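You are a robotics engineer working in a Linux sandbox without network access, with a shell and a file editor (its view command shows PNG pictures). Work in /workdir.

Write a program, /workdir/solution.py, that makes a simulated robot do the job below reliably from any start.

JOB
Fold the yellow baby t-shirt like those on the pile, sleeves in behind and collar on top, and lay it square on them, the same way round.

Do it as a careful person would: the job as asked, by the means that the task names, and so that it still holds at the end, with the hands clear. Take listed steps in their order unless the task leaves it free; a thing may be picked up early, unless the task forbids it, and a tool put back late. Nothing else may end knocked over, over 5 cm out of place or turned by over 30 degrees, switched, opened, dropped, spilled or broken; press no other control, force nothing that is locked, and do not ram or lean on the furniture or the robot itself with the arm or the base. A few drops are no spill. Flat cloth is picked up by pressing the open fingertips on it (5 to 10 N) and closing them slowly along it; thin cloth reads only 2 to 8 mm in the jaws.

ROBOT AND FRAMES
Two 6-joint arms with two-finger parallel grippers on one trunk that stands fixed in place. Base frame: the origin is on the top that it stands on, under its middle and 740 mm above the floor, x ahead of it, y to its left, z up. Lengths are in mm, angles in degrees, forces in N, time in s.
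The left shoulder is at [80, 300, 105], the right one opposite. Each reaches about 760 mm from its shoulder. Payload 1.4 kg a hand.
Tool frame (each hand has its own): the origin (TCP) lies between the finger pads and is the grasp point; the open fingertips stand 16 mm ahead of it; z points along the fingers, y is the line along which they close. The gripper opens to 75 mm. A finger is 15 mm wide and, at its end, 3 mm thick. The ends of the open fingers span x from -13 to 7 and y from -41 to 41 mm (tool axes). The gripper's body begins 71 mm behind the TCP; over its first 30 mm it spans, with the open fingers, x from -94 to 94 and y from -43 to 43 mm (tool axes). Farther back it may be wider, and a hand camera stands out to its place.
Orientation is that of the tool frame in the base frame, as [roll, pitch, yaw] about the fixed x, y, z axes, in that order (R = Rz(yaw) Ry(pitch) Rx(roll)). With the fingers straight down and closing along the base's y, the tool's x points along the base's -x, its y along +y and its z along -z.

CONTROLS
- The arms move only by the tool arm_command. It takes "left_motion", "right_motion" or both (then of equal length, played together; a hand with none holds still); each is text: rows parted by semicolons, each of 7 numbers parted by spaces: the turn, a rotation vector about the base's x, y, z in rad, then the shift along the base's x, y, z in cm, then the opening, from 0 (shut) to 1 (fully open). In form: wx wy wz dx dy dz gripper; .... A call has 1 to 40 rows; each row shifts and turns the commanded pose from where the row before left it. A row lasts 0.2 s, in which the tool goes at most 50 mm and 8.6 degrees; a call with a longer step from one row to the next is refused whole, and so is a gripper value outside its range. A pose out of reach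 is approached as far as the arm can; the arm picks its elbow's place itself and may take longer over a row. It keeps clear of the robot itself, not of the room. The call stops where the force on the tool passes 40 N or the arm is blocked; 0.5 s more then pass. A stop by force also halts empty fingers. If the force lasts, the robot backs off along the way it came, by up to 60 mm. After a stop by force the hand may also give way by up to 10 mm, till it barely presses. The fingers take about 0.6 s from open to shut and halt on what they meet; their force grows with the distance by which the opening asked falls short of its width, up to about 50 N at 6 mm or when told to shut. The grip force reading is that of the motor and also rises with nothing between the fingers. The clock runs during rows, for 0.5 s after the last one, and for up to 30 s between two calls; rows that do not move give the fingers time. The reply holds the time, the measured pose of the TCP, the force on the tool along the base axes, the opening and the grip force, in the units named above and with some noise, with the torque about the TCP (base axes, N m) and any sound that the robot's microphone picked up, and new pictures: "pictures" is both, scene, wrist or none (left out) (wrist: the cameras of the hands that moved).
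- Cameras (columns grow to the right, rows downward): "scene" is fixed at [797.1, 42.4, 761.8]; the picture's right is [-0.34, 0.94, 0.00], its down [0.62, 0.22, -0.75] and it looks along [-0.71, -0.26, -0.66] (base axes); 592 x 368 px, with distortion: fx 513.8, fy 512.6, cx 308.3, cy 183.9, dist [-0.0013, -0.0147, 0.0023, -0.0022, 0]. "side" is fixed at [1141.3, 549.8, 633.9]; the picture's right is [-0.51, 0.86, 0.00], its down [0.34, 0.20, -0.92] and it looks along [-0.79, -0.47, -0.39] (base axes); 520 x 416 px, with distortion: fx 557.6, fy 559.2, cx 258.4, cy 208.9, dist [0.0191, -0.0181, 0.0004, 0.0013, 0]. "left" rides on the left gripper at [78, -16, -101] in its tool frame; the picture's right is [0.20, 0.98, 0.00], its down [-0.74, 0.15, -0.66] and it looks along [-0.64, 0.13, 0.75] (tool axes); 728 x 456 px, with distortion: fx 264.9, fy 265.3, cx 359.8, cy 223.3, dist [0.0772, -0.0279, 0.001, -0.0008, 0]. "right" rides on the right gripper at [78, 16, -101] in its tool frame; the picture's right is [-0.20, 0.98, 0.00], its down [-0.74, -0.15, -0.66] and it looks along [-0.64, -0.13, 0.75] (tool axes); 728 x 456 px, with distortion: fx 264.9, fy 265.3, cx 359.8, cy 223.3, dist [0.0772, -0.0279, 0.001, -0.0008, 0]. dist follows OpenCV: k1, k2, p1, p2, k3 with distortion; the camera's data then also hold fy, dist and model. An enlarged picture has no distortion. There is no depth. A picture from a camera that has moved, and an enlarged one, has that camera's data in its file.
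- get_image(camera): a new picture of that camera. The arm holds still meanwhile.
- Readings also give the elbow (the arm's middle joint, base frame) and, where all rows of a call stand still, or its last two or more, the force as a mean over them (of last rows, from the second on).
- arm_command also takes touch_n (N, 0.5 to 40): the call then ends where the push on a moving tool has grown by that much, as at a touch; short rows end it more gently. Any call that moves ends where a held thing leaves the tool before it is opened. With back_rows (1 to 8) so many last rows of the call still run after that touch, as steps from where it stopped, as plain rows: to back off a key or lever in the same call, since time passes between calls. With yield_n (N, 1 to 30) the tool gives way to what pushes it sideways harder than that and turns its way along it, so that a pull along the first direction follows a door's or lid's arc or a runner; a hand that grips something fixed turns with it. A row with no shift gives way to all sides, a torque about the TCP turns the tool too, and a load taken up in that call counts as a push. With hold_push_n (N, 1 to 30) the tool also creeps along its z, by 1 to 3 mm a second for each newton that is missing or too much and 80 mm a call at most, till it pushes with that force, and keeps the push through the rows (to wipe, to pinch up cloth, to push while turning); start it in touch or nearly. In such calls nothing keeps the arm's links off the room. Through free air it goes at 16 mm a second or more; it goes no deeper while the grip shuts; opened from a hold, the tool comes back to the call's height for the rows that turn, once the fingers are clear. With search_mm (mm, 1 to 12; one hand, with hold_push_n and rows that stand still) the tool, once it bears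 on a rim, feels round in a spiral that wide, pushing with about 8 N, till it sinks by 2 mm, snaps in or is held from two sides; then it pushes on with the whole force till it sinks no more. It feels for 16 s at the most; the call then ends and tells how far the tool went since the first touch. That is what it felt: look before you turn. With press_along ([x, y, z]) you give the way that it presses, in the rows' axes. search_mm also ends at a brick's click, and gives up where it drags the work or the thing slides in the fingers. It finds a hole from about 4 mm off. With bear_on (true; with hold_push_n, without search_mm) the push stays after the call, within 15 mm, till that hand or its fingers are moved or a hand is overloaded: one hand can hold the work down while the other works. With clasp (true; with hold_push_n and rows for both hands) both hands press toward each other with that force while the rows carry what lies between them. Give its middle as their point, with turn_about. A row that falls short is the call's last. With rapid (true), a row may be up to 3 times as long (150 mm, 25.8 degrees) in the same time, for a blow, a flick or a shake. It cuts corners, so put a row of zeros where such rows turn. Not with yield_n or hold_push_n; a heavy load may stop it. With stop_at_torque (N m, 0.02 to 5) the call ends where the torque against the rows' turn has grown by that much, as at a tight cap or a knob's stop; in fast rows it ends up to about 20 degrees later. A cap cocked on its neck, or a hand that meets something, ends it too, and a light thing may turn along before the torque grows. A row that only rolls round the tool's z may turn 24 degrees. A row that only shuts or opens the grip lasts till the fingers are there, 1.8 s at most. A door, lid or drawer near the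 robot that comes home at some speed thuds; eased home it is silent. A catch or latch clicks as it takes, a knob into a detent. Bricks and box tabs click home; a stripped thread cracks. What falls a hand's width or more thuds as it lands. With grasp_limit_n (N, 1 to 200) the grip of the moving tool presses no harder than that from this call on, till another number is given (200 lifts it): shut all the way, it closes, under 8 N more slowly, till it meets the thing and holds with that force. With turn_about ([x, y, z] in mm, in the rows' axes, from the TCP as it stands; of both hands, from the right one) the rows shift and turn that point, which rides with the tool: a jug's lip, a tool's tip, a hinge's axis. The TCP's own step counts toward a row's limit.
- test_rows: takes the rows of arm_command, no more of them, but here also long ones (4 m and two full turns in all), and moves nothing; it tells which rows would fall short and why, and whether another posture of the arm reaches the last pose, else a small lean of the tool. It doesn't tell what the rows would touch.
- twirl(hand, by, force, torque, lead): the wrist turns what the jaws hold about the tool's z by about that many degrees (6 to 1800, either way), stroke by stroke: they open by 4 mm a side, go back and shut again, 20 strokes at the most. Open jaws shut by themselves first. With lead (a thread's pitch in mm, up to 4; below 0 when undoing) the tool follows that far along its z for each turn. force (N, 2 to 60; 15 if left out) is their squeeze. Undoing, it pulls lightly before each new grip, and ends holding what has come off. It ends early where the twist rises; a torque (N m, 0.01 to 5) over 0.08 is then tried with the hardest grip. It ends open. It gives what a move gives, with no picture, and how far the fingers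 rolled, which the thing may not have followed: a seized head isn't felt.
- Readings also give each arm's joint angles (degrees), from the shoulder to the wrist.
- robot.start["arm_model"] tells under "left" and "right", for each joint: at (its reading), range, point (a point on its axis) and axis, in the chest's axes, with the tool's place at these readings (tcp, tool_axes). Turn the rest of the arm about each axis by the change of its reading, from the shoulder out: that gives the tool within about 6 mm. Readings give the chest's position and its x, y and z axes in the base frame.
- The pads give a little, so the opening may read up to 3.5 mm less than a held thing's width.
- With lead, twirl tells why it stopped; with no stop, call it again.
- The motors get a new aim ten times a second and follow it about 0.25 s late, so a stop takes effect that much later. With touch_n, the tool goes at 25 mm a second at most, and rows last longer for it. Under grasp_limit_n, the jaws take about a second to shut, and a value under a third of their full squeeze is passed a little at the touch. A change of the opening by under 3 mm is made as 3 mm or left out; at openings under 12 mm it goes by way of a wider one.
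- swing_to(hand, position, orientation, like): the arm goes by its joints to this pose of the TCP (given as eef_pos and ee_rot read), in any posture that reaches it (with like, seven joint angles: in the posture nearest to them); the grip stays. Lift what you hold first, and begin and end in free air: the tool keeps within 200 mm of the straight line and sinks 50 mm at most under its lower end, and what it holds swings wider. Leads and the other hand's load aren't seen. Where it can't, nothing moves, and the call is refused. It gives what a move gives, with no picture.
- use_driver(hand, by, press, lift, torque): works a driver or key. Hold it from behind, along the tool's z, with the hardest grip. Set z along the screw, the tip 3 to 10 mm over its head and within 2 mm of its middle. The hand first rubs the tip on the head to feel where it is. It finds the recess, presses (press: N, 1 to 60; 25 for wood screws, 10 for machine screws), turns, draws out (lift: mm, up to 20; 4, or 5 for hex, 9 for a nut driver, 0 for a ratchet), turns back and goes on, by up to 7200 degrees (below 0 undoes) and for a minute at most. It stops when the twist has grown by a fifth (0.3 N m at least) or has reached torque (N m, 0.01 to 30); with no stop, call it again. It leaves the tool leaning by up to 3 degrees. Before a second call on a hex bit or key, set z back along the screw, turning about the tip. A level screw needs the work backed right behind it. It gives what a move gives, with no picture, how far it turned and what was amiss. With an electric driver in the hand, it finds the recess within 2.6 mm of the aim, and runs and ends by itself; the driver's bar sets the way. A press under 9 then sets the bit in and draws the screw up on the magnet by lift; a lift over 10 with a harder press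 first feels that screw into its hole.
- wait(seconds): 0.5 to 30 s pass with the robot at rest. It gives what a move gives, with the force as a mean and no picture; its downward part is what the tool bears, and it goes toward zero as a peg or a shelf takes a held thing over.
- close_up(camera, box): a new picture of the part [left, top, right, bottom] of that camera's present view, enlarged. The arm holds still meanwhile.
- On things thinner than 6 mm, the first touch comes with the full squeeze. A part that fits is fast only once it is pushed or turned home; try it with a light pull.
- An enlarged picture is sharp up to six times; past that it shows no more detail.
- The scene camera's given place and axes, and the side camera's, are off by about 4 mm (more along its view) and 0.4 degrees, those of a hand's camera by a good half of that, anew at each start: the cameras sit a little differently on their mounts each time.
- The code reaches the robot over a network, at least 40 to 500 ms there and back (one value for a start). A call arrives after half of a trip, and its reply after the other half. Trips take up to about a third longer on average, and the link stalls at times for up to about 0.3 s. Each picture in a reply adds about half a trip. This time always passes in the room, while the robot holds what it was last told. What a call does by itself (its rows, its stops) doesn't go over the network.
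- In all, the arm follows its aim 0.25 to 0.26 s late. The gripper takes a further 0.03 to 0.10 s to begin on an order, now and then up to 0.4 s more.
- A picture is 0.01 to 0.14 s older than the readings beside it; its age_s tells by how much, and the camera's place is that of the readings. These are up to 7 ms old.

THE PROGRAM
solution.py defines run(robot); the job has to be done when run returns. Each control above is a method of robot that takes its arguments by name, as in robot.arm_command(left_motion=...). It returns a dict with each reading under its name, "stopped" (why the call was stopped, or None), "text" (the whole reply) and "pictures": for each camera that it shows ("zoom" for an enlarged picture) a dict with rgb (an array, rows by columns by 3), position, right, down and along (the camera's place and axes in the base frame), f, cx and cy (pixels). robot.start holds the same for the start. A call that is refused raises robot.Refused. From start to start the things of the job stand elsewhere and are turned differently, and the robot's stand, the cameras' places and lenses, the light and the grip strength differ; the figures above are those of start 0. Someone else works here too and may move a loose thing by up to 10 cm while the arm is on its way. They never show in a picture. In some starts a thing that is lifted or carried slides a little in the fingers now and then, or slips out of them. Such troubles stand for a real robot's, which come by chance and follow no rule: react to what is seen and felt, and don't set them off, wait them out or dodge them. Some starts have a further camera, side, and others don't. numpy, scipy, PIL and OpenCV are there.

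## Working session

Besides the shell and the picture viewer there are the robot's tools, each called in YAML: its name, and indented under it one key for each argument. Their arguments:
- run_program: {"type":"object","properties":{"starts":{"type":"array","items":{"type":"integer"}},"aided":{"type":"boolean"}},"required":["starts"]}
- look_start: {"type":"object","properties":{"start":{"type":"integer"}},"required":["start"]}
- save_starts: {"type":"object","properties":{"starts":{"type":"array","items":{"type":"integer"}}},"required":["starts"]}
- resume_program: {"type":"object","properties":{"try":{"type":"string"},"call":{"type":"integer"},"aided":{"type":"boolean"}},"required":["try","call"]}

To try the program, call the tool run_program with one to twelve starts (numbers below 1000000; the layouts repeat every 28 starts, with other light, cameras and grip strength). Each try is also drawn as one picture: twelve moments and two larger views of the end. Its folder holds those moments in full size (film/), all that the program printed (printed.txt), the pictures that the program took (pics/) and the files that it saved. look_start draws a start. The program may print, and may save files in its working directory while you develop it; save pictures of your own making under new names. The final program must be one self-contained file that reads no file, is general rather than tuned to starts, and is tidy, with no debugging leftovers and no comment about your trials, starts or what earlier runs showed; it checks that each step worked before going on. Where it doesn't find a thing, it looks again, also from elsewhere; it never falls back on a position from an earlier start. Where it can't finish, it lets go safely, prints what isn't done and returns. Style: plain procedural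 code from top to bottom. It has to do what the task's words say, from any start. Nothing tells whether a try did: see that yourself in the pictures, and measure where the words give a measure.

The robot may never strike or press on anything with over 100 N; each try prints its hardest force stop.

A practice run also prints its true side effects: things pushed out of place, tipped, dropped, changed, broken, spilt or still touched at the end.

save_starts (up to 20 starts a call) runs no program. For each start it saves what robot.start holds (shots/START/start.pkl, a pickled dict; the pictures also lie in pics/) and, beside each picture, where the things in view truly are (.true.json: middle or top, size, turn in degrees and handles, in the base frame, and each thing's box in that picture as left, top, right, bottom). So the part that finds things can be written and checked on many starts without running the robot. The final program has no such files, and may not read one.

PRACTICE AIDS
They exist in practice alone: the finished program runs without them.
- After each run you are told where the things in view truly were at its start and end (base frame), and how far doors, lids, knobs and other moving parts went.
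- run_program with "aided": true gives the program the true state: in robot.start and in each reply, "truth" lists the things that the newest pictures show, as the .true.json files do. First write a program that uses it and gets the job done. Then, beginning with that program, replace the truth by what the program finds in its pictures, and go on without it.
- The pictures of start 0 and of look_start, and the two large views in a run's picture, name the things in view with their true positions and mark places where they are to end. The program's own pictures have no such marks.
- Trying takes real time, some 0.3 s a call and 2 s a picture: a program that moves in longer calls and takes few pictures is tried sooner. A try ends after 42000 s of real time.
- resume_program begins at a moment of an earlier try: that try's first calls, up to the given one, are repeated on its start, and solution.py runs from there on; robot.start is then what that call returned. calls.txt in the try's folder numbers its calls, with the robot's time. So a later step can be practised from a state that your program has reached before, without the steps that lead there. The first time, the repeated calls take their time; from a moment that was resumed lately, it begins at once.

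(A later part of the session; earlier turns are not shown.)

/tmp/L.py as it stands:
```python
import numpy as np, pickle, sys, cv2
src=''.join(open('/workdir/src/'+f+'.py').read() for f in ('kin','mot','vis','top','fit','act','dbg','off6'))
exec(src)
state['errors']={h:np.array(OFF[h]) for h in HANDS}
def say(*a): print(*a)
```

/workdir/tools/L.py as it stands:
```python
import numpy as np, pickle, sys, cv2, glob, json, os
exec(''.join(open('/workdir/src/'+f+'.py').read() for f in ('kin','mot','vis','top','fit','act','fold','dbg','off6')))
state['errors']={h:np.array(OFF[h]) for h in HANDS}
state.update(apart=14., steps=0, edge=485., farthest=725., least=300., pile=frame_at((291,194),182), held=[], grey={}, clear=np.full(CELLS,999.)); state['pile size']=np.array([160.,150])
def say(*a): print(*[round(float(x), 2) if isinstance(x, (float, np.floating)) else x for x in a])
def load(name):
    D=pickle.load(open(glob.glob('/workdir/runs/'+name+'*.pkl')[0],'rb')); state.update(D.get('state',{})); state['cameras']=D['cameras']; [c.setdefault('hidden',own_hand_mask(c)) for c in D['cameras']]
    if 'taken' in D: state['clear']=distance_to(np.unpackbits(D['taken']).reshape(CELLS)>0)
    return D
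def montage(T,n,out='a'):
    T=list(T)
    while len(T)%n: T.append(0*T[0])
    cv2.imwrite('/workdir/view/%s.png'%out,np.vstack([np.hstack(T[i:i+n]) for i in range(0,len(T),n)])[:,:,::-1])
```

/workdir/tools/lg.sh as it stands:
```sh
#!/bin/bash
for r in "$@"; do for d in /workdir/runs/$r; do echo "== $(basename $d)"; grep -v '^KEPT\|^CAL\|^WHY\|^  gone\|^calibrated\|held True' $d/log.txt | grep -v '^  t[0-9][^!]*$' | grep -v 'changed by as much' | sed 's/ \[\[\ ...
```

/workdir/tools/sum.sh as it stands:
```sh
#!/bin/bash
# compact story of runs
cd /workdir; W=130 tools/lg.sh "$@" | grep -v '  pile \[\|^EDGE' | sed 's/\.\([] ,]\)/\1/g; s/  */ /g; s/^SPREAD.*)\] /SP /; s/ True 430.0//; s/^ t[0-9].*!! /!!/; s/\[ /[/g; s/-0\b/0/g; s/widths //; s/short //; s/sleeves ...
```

```bash
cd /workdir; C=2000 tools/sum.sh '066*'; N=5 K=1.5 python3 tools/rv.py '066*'
```

```text
== 066_start57
SP 0;SP 356; span 382; flat? [387 -153] -175 [243 237 245 324] [96 121 121 113 92] [177 223];HEM [387 -157] -179 turn 196; span 211; flat? [309 23] -88 [249 250 252 254] [-9 -1 -5 2 0] [159 160];HEM [306 23] -88 direct 202; span 209; flat? [175 -91] 0 [248 250 252 252] [0 0 0 0 0] [166 162];SIDE 1.0 [rb, ls]; held [67 81 84 80]; held [65 76 79 76]; edges [168 -99] 3.0 [80 77 74 72 69 65 63] [125 125 126 126 132 161 153];SLIDE [170 -20] [55 57 235 45]; edges [168 -22] -3.7 [85 82 80 76 72 69 65] [123 125 125 126 164 170 159];SIDE -1.0 [lb, rs]; held [71 90 101 94]; held [61 70 78 67]; edges [167 -27] -2.9 [85 82 80 76 72 68 62] [76 73 68 65 65 69 71];HALF 334.3;PACKET [316 -35] -2.47 [175 156] 175.15 0.9; pile now [278 184] -174.07 [17863, 9372, 4362];RESULT [-8 2 -5 8] faults [60 34 27 59 3 78 22];END 10 1786;
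== 066_start60
SP 0;SP 379; span 398; flat? [402 -72] -172 [244 247 252 255] [82 100 89 94 69] [199 198];HEM [403 -73] -170 turn 194; span 208; flat? [310 25] -90 [249 251 252 255] [-8 -12 -9 -6 -8] [181 155];HEM [307 24] -89 direct 200; span 212; flat? [138 -38] 1 [251 253 252 254] [0 0 0 0 0] [185 166];SIDE 1.0 [rb, ls]; held [72 73 75 74]; edges [128 -41] 2.1 [72 73 73 73 72 72 72] [126 126 125 126 128 159 154];SIDE -1.0 [lb, rs]; held [74 97 98 86]; held [69 81 83 70]; edges [125 -52] 4.9 [71 73 73 73 70 67 64] [76 71 72 73 73 75 79];HALF 340.18;PACKET [277 -43] 5.37 [176 144] 176.45 0.95; pile now [233 226] -172.88 [23863, 12536, 8827];RESULT [0 -18 6 2] faults [43 77 78 61 62 91 14];PACKET [317 245] -166.64 [164 160] 166.45 0.88; pile now [235 227] -177.86 [20731, 18731, 10696];RESULT [8 1 10 4] faults [73 -3 60 85 72 81 62];END 10 1776;
== 066_start61
SP 0;SP 0; held False;SP 343; span 404;SP 388; span 403;SP 392; span 402;SP 382 False 430.0; span 387;SP 220; span 204;SP 0;SP 0;SP 0;SP 321; span 401;SP 299; span 332;SP 374; span 400;SP 285; span 322;!!right;SP 342; span 396;SP 316; span 320;SP 343; span 400;END 18 3094;
== 066_start63
SP 0 False 430.0;SP 0;SP 0; held False;SP 298; span 366;SP 366; span 397;HEM [383 -139] 176 up direct 192; span 202; flat? [172 -133] 4 [231 243 243 241] [-6 7 0 -2 -8] [196 201];HEM [172 -134] 1 direct 182; span 215; flat? [177 -124] 2 [244 245 245 247] [-11 -3 -16 -4 -10] [166 161];SIDE 1.0 [rb, ls]; held [70 75 73 48]; edges [169 -134] 5.1 [73 74 75 77 77 77 78] [121 122 122 122 142 159 150];SLIDE [170 -20] [55 53 235 57]; edges [175 -24] -4.9 [76 79 82 83 84 87 91] [120 123 123 122 158 178 148];SIDE -1.0 [lb, rs]; held [71 75 81 83]; held [69 73 78 80]; edges [169 -40] -1.3 [77 79 81 84 85 85 86] [71 68 66 70 72 81 87];HALF 331.8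;PACKET [323 -39] -3.37 [169 170] 168.98 0.94;RESULT [-165 186 -504 522] faults [3729 2098 86 56 1376 101 207];PACKET [381 -69] 165.77 [185 181] 175.09 0.89;RESULT [-12 10 4 3] faults [72 51 27 43 24 123 7];PACKET [48 -568] 3.55 [177 168] 166.79 0.91;RESULT [-4 -11 -6 -22] faults [-25 93 116 125 50 124 29];PACKET [40 -576] 6.67 [161 135] 156.79 0.75;SP 0 False 250.0;END 17 3119;
== 066_start65
SP 0;MISSED right;MISSED right;MISSED right;SP 0;SP 0;SP 359; span 405;SP 397; span 403; flat? [391 -131] -175 [250 250 250 252] [82 99 99 97 75] [198 197];HEM [391 -132] -173 turn 203; span 211; flat? [308 21] -89 [244 244 246 252] [-8 -7 -8 -6 -6] [157 184];HEM [306 21] -89 direct 197; span 196; flat? [174 -95] 3 [242 245 245 245] [0 0 0 0 0] [185 187];SIDE 1.0 [rb, ls]; held [64 67 79 87]; edges [170 -96] 3.1 [75 73 70 66 68 82 91] [123 121 122 123 126 167 182];SLIDE [167 -20] [55 53 235 61]; edges [170 -24] -5.5 [81 78 74 69 81 97 99] [122 121 122 124 134 175 175];SIDE -1.0 [lb, rs]; held [78 79 79 78]; held [75 75 74 73]; edges [162 -39] -1.3 [80 78 74 68 76 89 95] [69 72 75 81 83 86 90];HALF 339.71;PACKET [321 -50] 3.48 [166 178] 166.49 0.88; pile now [292 196] -179.21 [3634, 18394, 3713];RESULT [11 -23 12 9] faults [89 95 88 51 57 66 52];PACKET [383 203] -172.96 [162 185] 156.49 0.9;SP 0 False 250.0;SP 182; span 162;SP 0;SP 0;SP 386; span 405; flat? [412 -141] -179 [249 245 249 254] [28 30 33 34 39] [199 212];HEM [412 -140] -175 turn 202; span 214; flat? [305 23] -88 [249 249 249 256] [-5 -7 -7 -8 -10] [157 158];HEM [305 23] -89 direct 201; span 199; flat? [172 -99] 3 [249 251 250 251] [0 0 0 0 0] [185 200];SLIDE [167 -115] [55 -105 235 -137]; edges [164 -118] 3.0 [127 127 128 130 164 192 149] [124 125 125 125 164 191 171];SIDE 1.0 [rb, ls]; held [60 62 74 85];END 23 3071;
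== 066_start66
SP 0;SP 396; span 400; flat? [405 -102] -178 [251 252 254 256] [80 100 90 96 72] [206 203];HEM [405 -101] -176 turn 202; span 211; flat? [283 21] -87 [254 254 256 256] [-11 -11 -12 -12 -11] [158 192];HEM [282 21] -87 direct 205; span 208; flat? [141 -62] 5 [245 245 246 250] [0 0 0 0 0] [173 168];SLIDE [120 -60] [25 103 25 -102]; edges [132 -60] 2.1 [122 121 120 129 176 162 145] [122 123 123 123 137 159 164];SIDE 1.0 [rb, ls]; held [75 97 106 114]; held [68 70 86 87]; edges [125 -63] 3.0 [71 73 73 71 70 66 65] [122 123 123 123 124 159 167];SLIDE [120 -20] [55 52 235 47]; edges [122 -33] 0.3 [75 78 76 73 71 68 65] [121 123 123 124 133 163 166];SIDE -1.0 [lb, rs]; held [74 83 83 83]; held [72 77 75 76]; edges [120 -45] 1.8 [75 78 77 74 72 67 62] [68 69 70 72 71 75 76];HALF 328.43;PACKET [278 -44] 1.0 [161 149] 162.99 0.92; pile now [226 223] -178.22 [24865, 19344, 4282];RESULT [-11 -19 5 -16] faults [39 81 125 47 29 157 233];PACKET [299 235] -176.15 [150 153] 152.99 0.91; pile now [227 221] -178.97 [25306, 16544, 5770];RESULT [-10 10 9 -4] faults [75 41 22 89 53 104 31];PACKET [301 231] -173.32 [179 172] 168.52 0.82; pile now [227 224] -178.12 [25254, 16777, 2625];RESULT [-7 8 14 14] faults [99 29 115 106 94 78 5];PACKET [303 227] -168.29 [186 183] 175.57 0.79; pile now [228 221] -178.56 [25149, 22969, 7648];RESULT [1 7 17 28] faults [201 -4 187 151 159 135 229];SP 0 False 250.0;SP 219; held False;SP 0;SP 0;END 19 3001;
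== 066_start67
SP 0;SP 377; span 401; flat? [400 -60] -177 [237 248 252 259] [83 103 95 100 76] [199 196];HEM [400 -60] -174 turn 187; span 206; flat? [303 23] -90 [243 250 252 255] [-6 2 -1 -2 0] [151 176];HEM [305 23] -88 direct 191; span 209; flat? [172 -48] 4 [236 247 252 253] [0 0 0 0 0] [198 179];SIDE 1.0 [rb, ls]; held [58 55 53 6]; edges [159 -63] 16.0 [85 77 68 52 41 28 17] [114 125 135 185 201 196 149];SP 361; span 396;SP 351; span 360;HEM [398 -26] -173 up direct 179; span 214; flat? [165 -43] 0 [249 244 242 241] [0 0 0 0 2] [175 177];SIDE 1.0 [rb, ls]; held [65 72 83 88]; held [62 68 79 86]; edges [159 -48] 2.0 [78 77 76 71 68 63 71] [126 121 121 122 125 172 176];SIDE -1.0 [lb, rs]; held [75 77 76 77]; held [75 76 76 75]; edges [156 -60] 5.1 [77 77 76 72 66 59 65] [67 60 56 67 77 86 87];HALF 331.48;PACKET [315 -54] 2.65 [164 155] 164.48 0.88; pile now [247 268] -172.01 [21015, 20541, 1847];RESULT [-9 -7 8 -6] faults [60 38 69 79 18 102 83];PACKET [320 289] -169.26 [163 165] 154.48 0.84; pile now [247 266] -172.61 [19231, 22741, 10010];RESULT [-8 -2 8 10] faults [72 33 76 89 33 160 62];PACKET [323 276] -167.52 [170 181] 160.29 0.82; pile now [248 268] -175.84 [22482, 15184, 1544];RESULT [2 -1 14 13] faults [103 5 116 88 38 113 188];PACKET [333 276] -166.92 [183 186] 172.61 0.82;SP 0 False 250.0;SP 216; span 265;SP 0;END 20 3091;
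== 066_start68
SP 0;SP 371; span 400; flat? [409 -138] 176 [249 250 249 250] [68 89 80 90 68] [201 192];HEM [409 -138] 176 turn 200; span 205; flat? [288 26] -88 [253 255 255 257] [-7 -5 -6 -6 -1] [130 177];HEM [284 26] -88 direct 204; span 211; flat? [142 -118] 2 [250 251 250 250] [0 0 0 0 0] [187 172];SLIDE [120 -140] [55 -105 235 -135]; edges [121 -142] 2.2 [125 126 126 126 150 186 172] [126 125 125 125 137 164 172];SIDE 1.0 [rb, ls]; held [62 60 67 77]; edges [113 -146] 4.0 [83 77 74 72 66 62 74] [126 125 125 125 136 168 177];SLIDE [120 -20] [55 57 235 43]; edges [130 -41] 3.7 [86 81 78 76 71 68 80] [125 125 125 125 162 191 178];SIDE -1.0 [lb, rs]; held [75 74 78 86]; held [73 73 77 83]; edges [127 -49] 4.7 [85 81 78 76 71 65 72] [61 59 61 71 76 78 86];HALF 316.2;PACKET [267 -39] 3.65 [169 158] 179.67 0.93; pile now [237 162] 175.58 [24046, 14247, 7213];RESULT [-11 -3 0 11] faults [77 44 55 54 16 213 176];PACKET [308 146] 175.26 [167 173] 169.67 0.89; pile now [237 160] 172.87 [19976, 10489, 6649];RESULT [-13 4 9 12] faults [88 54 87 48 33 193 153];PACKET [306 154] 177.26 [168 183] 159.67 0.9; pile now [233 164] 173.12 [19863, 11422, 6669];RESULT [-21 7 11 15] faults [106 88 108 58 20 117 30];PACKET [297 151] 175.69 [166 188] 156.3 0.88;SP 0 False 250.0;SP 223; span 258;SP 0;SP 0;END 18 3073;
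== 066_start75
SP 0 False 430.0;SP 0;SP 328; span 374;SP 249; span 268; flat? [256 91] -73 [216 239 248 252] [-7 -6 -6 -1 4] [161 163];SP 327; span 361;SP 368; span 391; flat? [428 -134] 177 [249 241 243 245] [80 101 92 103 83] [178 188];HEM [428 -133] 175 turn 202; span 210; flat? [308 24] -87 [245 239 246 250] [2 -9 -10 -15 -14] [164 158];HEM [301 24] -87 direct 198; span 215; flat? [175 -94] 1 [252 251 250 251] [-8 -11 -7 -9 -16] [167 161];SIDE 1.0 [rb, ls]; held [76 86 82 76]; held [69 80 75 71]; edges [170 -101] 2.5 [76 75 74 71 70 71 73] [128 125 124 124 139 153 152];SLIDE [170 -20] [55 55 235 51]; edges [179 -38] 3.5 [78 78 77 75 74 77 77] [128 125 124 124 143 157 151];SIDE -1.0 [lb, rs]; held [77 72 82 52]; held [75 70 80 50]; edges [178 -55] 6.6 [78 78 77 75 73 74 74] [64 60 65 67 66 73 74];HALF 332.28;PACKET [328 -39] 6.95 [170 149] 170.11 0.94;RESULT [-176 196 -480 484] faults [3458 2002 83 35 1373 115 44];PACKET [385 -65] 168.66 [190 148] 179.66 0.93;RESULT [4 -8 8 -15] faults [58 61 27 45 52 102 29];PACKET [55 -548] -2.31 [174 155] 169.66 0.91;RESULT [-5 1 17 4] faults [122 19 87 76 117 130 141];PACKET [62 -529] -10.12 [169 182] 159.66 0.85;END 17 3047;
== 066_start79
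SP 0;SP 0;SP 343; span 396;HEM [393 -91] -170 up direct 190; span 207; flat? [159 -80] 0 [238 231 222 212] [-7 -8 -13 -9 3] [140 153];HEM [159 -78] 2 direct 189; span 211; flat? [177 -92] 0 [235 236 236 237] [-12 -10 -11 7 1] [184 138];HEM [177 -91] 1 direct 188; span 209; flat? [176 -96] -3 [238 241 241 241] [-9 -13 -11 4 -1] [169 135];SP 377; span 398;SP 322 False 430.0; span 330;SP 297; span 381;SP 278; span 406;SP 371; span 404;HEM [395 -135] -173 up direct 189; span 212; flat? [166 -93] 2 [231 194 192 193] [-12 0 -1 22 13] [145 132];HEM [166 -100] 1 direct 182; span 217; flat? [168 -90] -1 [226 200 191 191] [-18 3 -1 18 9] [157 125];HEM [168 -95] -4 direct 175; span 211; flat? [177 -99] 4 [232 218 203 193] [-18 4 -2 16 6] [134 131];SP 372; span 398;SP 269; span 293;HEM [274 72] -79 up turn 195; span 204;END 18 3010;
== 066_start80
SP 0;SP 0;SP 331; span 399;SP 390; span 399; flat? [417 -67] -178 [240 243 245 249] [69 92 83 93 71] [186 196];HEM [417 -67] -177 turn 191; span 211; flat? [313 17] -91 [253 253 253 252] [-11 -9 -7 -5 -5] [158 166];HEM [311 17] -90 direct 203; span 205; flat? [170 -41] 0 [246 249 249 249] [-14 0 0 0 -8] [144 175];SIDE 1.0 [rb, ls]; held [93 101 103 65]; held [69 78 78 82]; edges [167 -44] 1.6 [76 74 71 69 67 65 64] [124 123 124 126 135 167 154];SIDE -1.0 [lb, rs]; held [74 73 87 91]; held [69 68 80 83]; edges [165 -56] 3.2 [75 74 72 69 66 66 65] [73 72 73 70 68 66 66];HALF 340.01;PACKET [319 -51] 5.19 [176 141] 176.45 0.94; pile now [284 261] -173.57 [6585, 14137, 845];RESULT [-14 10 11 -4] faults [79 56 29 70 50 75 24];END 11 1862;
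== 066_start83
SP 0;SP 368; span 402;SP 401;MISSED right;MISSED right;MISSED right; flat? [415 -62] -179 [241 250 254 254] [59 81 73 84 59] [199 187];HEM [415 -61] 180 turn 191; span 210; flat? [311 24] -87 [247 248 251 252] [-5 -6 -6 -5 -7] [166 172];HEM [307 24] -88 direct 198; span 207; flat? [161 -40] 2 [246 251 252 253] [0 0 0 0 0] [153 172];SIDE 1.0 [rb, ls]; held [86 97 93 50]; held [69 77 72 34]; edges [155 -46] 4.0 [74 73 75 72 68 67 66] [126 125 125 125 126 165 128];SIDE -1.0 [lb, rs]; held [75 103 96 46]; held [66 78 74 23]; edges [153 -60] 7.2 [73 74 75 73 67 62 58] [69 58 60 67 68 77 84];HALF 332.55;PACKET [312 -37] 1.88 [164 146] 164.17 0.94; pile now [256 258] -174.18 [14644, 18341, 1315];RESULT [-6 -24 7 -4] faults [52 98 125 60 28 85 41];PACKET [333 276] -170.83 [152 163] 154.17 0.88; pile now [256 256] -174.88 [13316, 21676, 4426];RESULT [-10 7 4 1] faults [52 40 21 56 50 84 25];END 11 2021;
23
```

View /workdir/view/a.png

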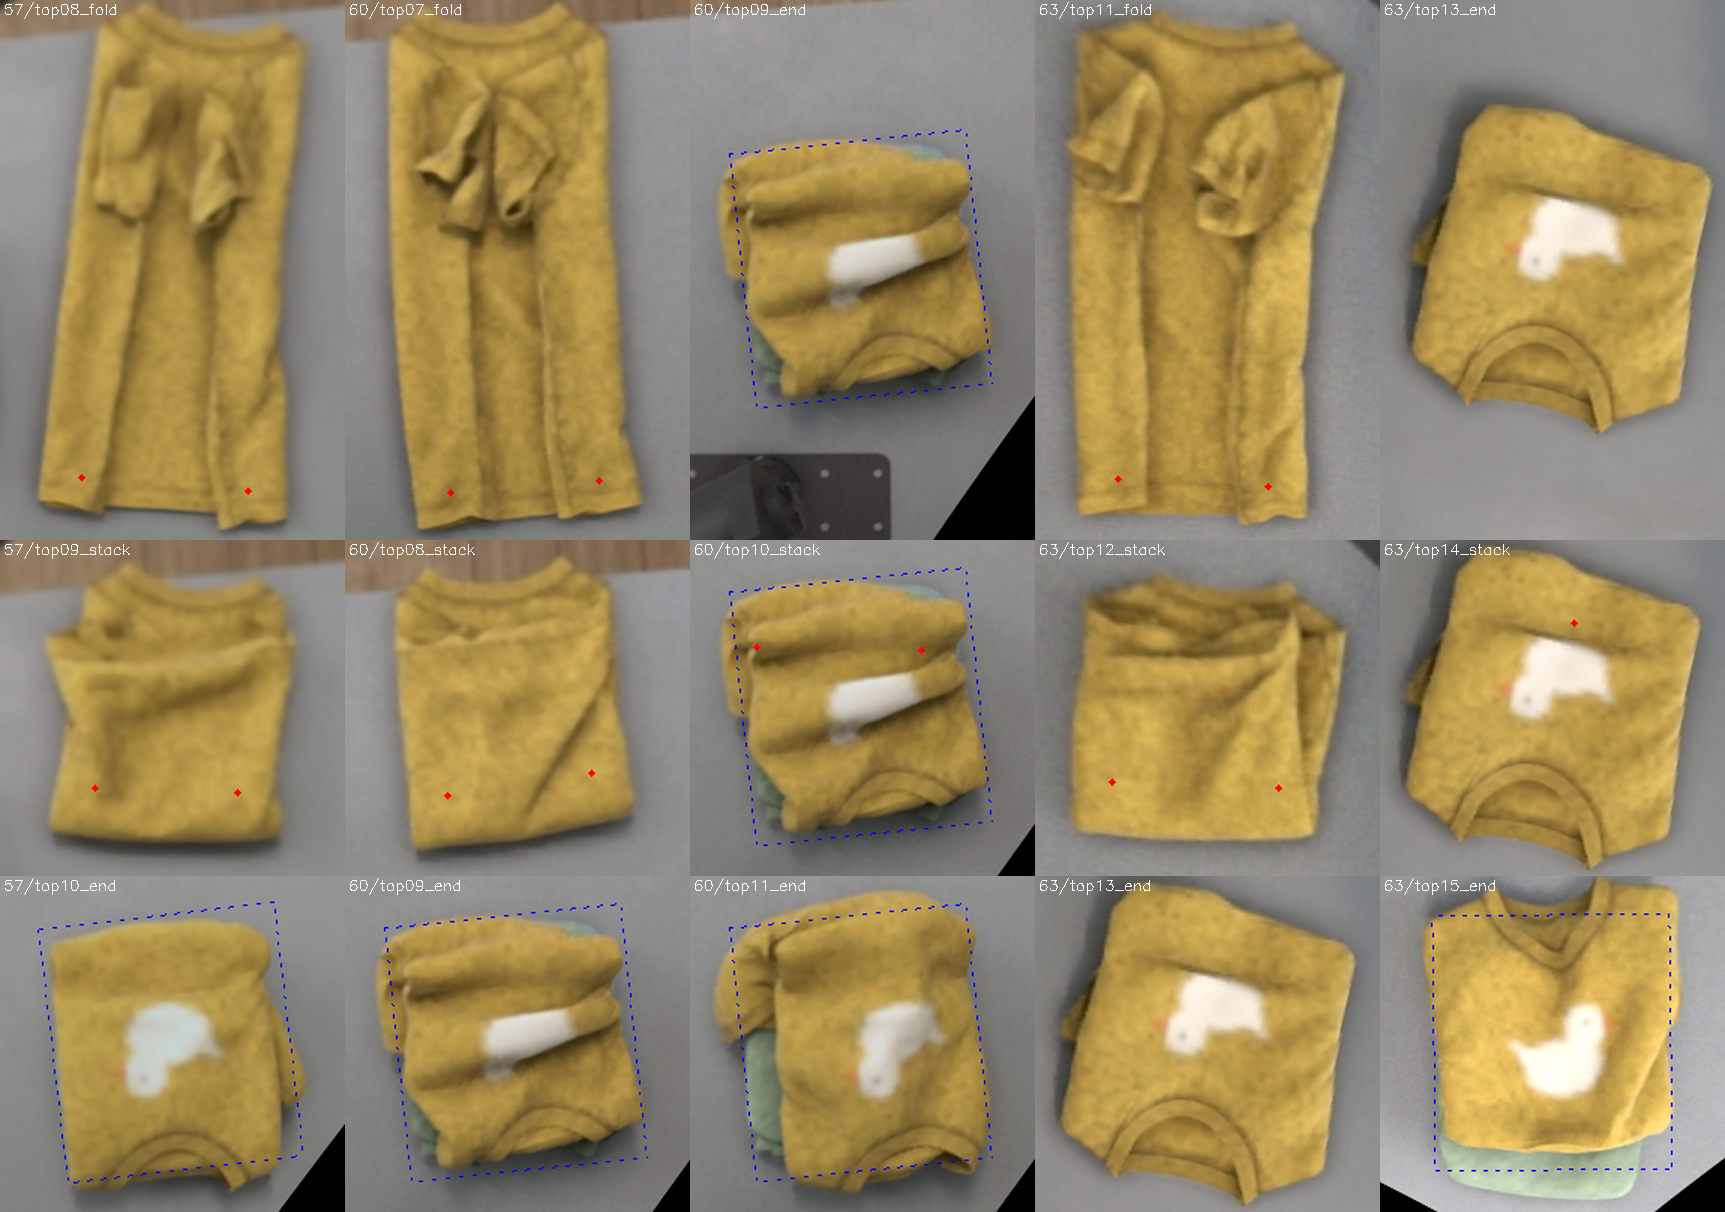

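View /workdir/runs/066_start57/film.png

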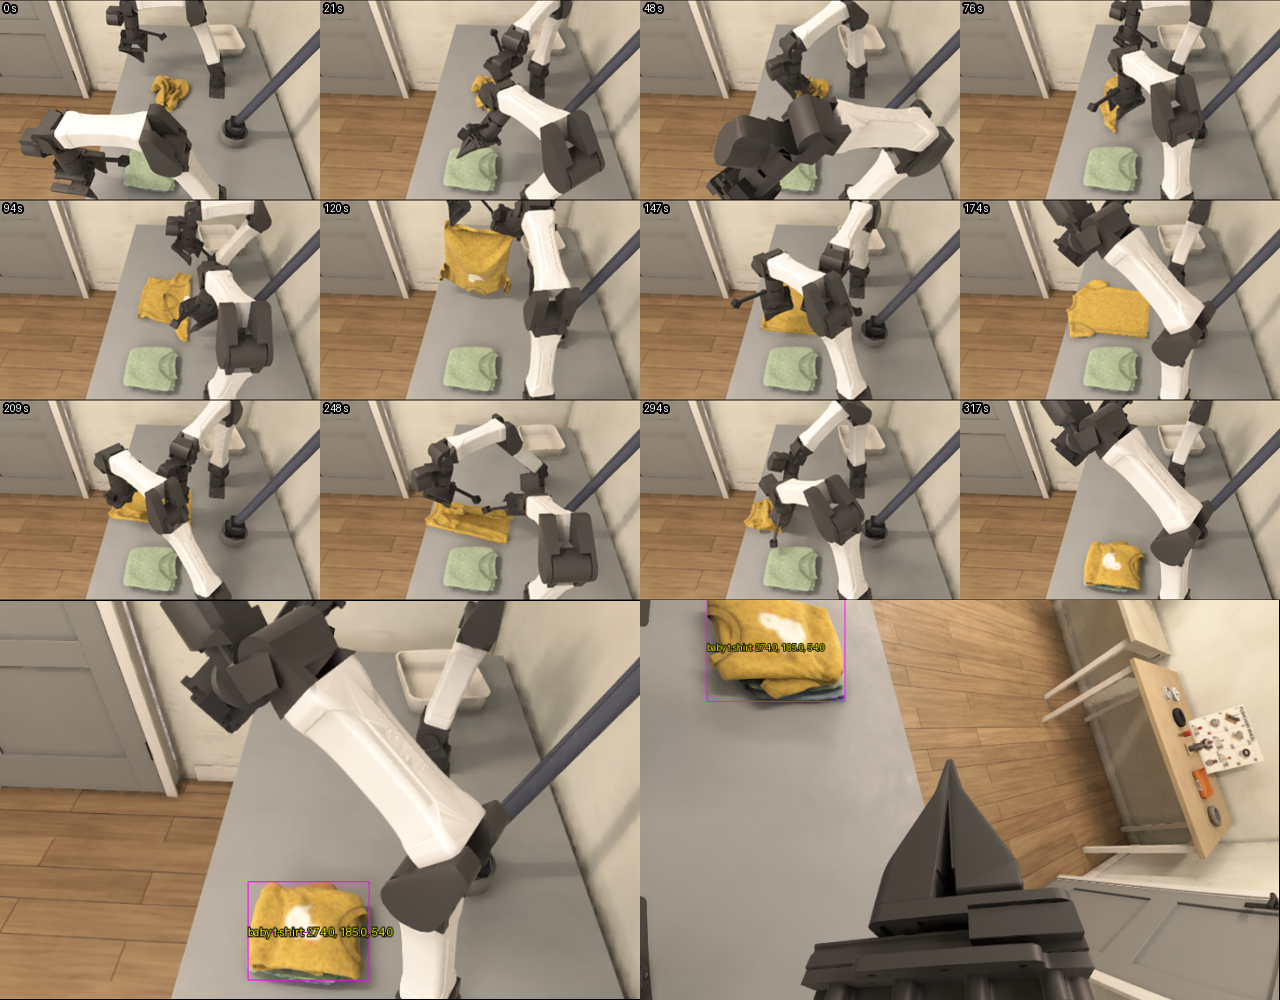

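```bash
cd /workdir; cat tools/rv.py; ls runs/066_start57 runs/066_start57/pics | tr '\n' ' ' | cut -c1-1200
```

```text
# rv.py RUNGLOB : strip, packet and result of every stacking, enlarged
exec(open('/workdir/tools/L.py').read())
T=[]; k=float(os.environ.get('K',1.25))
def tile(f,z,cam,H,W=115):
    D=load(f[14:-4]); m=shirt_mask(D['cameras'],z); P=points_of(m); mid=(P.min(0)+P.max(0))/2
    if floor_at(mid): z+=45; m=shirt_mask(D['cameras'],z); mid=state['pile'][0]
    c=min(D['cameras'],key=lambda c:length(c['position'][:2]-mid)+(m&~top_view(c,z)[1]).sum()/10)
    im=np.clip(top_view(c,z)[0]*140,0,255).astype(np.uint8)
    pb=box(state['pile'],(-85,85),(-79,79)); im[pb&~grown(pb,-1)&(np.indices(CELLS).sum(0)%8<3)]=(0,0,255)
    for j in ((D.get('plan') or {}).get('jobs') or {}).values(): q=cell(j['spot']); cv2.circle(im,(int(q[1]),int(q[0])),2,(255,0,0),-1)
    q=cell(mid); im=np.pad(im,((H,H),(W,W),(0,0)))[q[0]:q[0]+2*H,q[1]:q[1]+2*W][::-1,::-1]
    im=cv2.resize(im,None,fx=k,fy=k,interpolation=cv2.INTER_CUBIC); cv2.putText(im,f.split('start')[1][:-4],(3,14),0,0.5,(255,255,255),1); return im
for d in sorted(sum((glob.glob('/workdir/runs/'+a) for a in sys.argv[1:]),[])):
    F=sorted(glob.glob(d+'/top*.pkl'))
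    for i,f in enumerate(F):
        if f.endswith('_end.pkl') and i>1: T.append(np.vstack([tile(F[i-2],10,0,180),tile(F[i-1],20,0,112),tile(f,20,0,112)]))
n=int(os.environ.get('N',6))
for j in range(0,len(T),n): montage(T[j:j+n],n,'abcdef'[j//n])
print(len(T))
runs/066_start57: calls.txt film film.png held05_0189.pkl held05_0191.pkl held07_0242.pkl held07_0244.pkl log.txt pics printed.txt solution.py top01_spread.pkl top01_spread.png top02_spread.pkl top02_spread.png top03_lay_by_hem.pkl top03_lay_by_hem.png top04_lay_by_hem.pkl top04_lay_by_hem.png top05_fold_side.pkl top05_fold_side.png top06_slide.pkl top06_slide.png top07_fold_side.pkl top07_fold_side.png top08_fold.pkl top08_fold.png top09_stack.pkl top09_stack.png top10_end.pkl top10_end.png  runs/066_start57/pics: 000_left.json 000_left.png 000_right.json 000_right.png 000_scene.json 000_scene.png 000_side.json 000_side.png 001_left.json 001_left.png 001_right.json 001_right.png 002_left.json 002_left.png 002_right.json 002_right.png 003_left.json 003_left.png 003_right.json 003_right.png 005_left.json 005_left.png 005_right.json 005_right.png 006_left.json 006_left.png 006_right.json 006_right.png 008_left.json 008_left.png 008_right.json 008_right.png 009_left.json 009_left.png 009_right.json 009_right.png 010_left.json 010_left.png 010_right.json 010_right.png 012_left.json 012_left.png 012_right.json 012_right.png 013_left.json 013_left.png 013_right.json 013_right.png 014_lef
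```

```bash
cd /workdir; python3 - <<'E'
s=open('tools/rv.py').read()
s=s.replace("if f.endswith('_end.pkl') and i>1:","if f.endswith('_end.pkl') and i>1 and F[i-2].endswith('fold.pkl'):").replace("(-85,85),(-79,79)","(-84,94),(-81,81)")
open('tools/rv.py','w').write(s)
E
N=4 K=1.7 python3 tools/rv.py '066_start6[5678]' '066_start[78]*' 066_start57
```

```text
8
```

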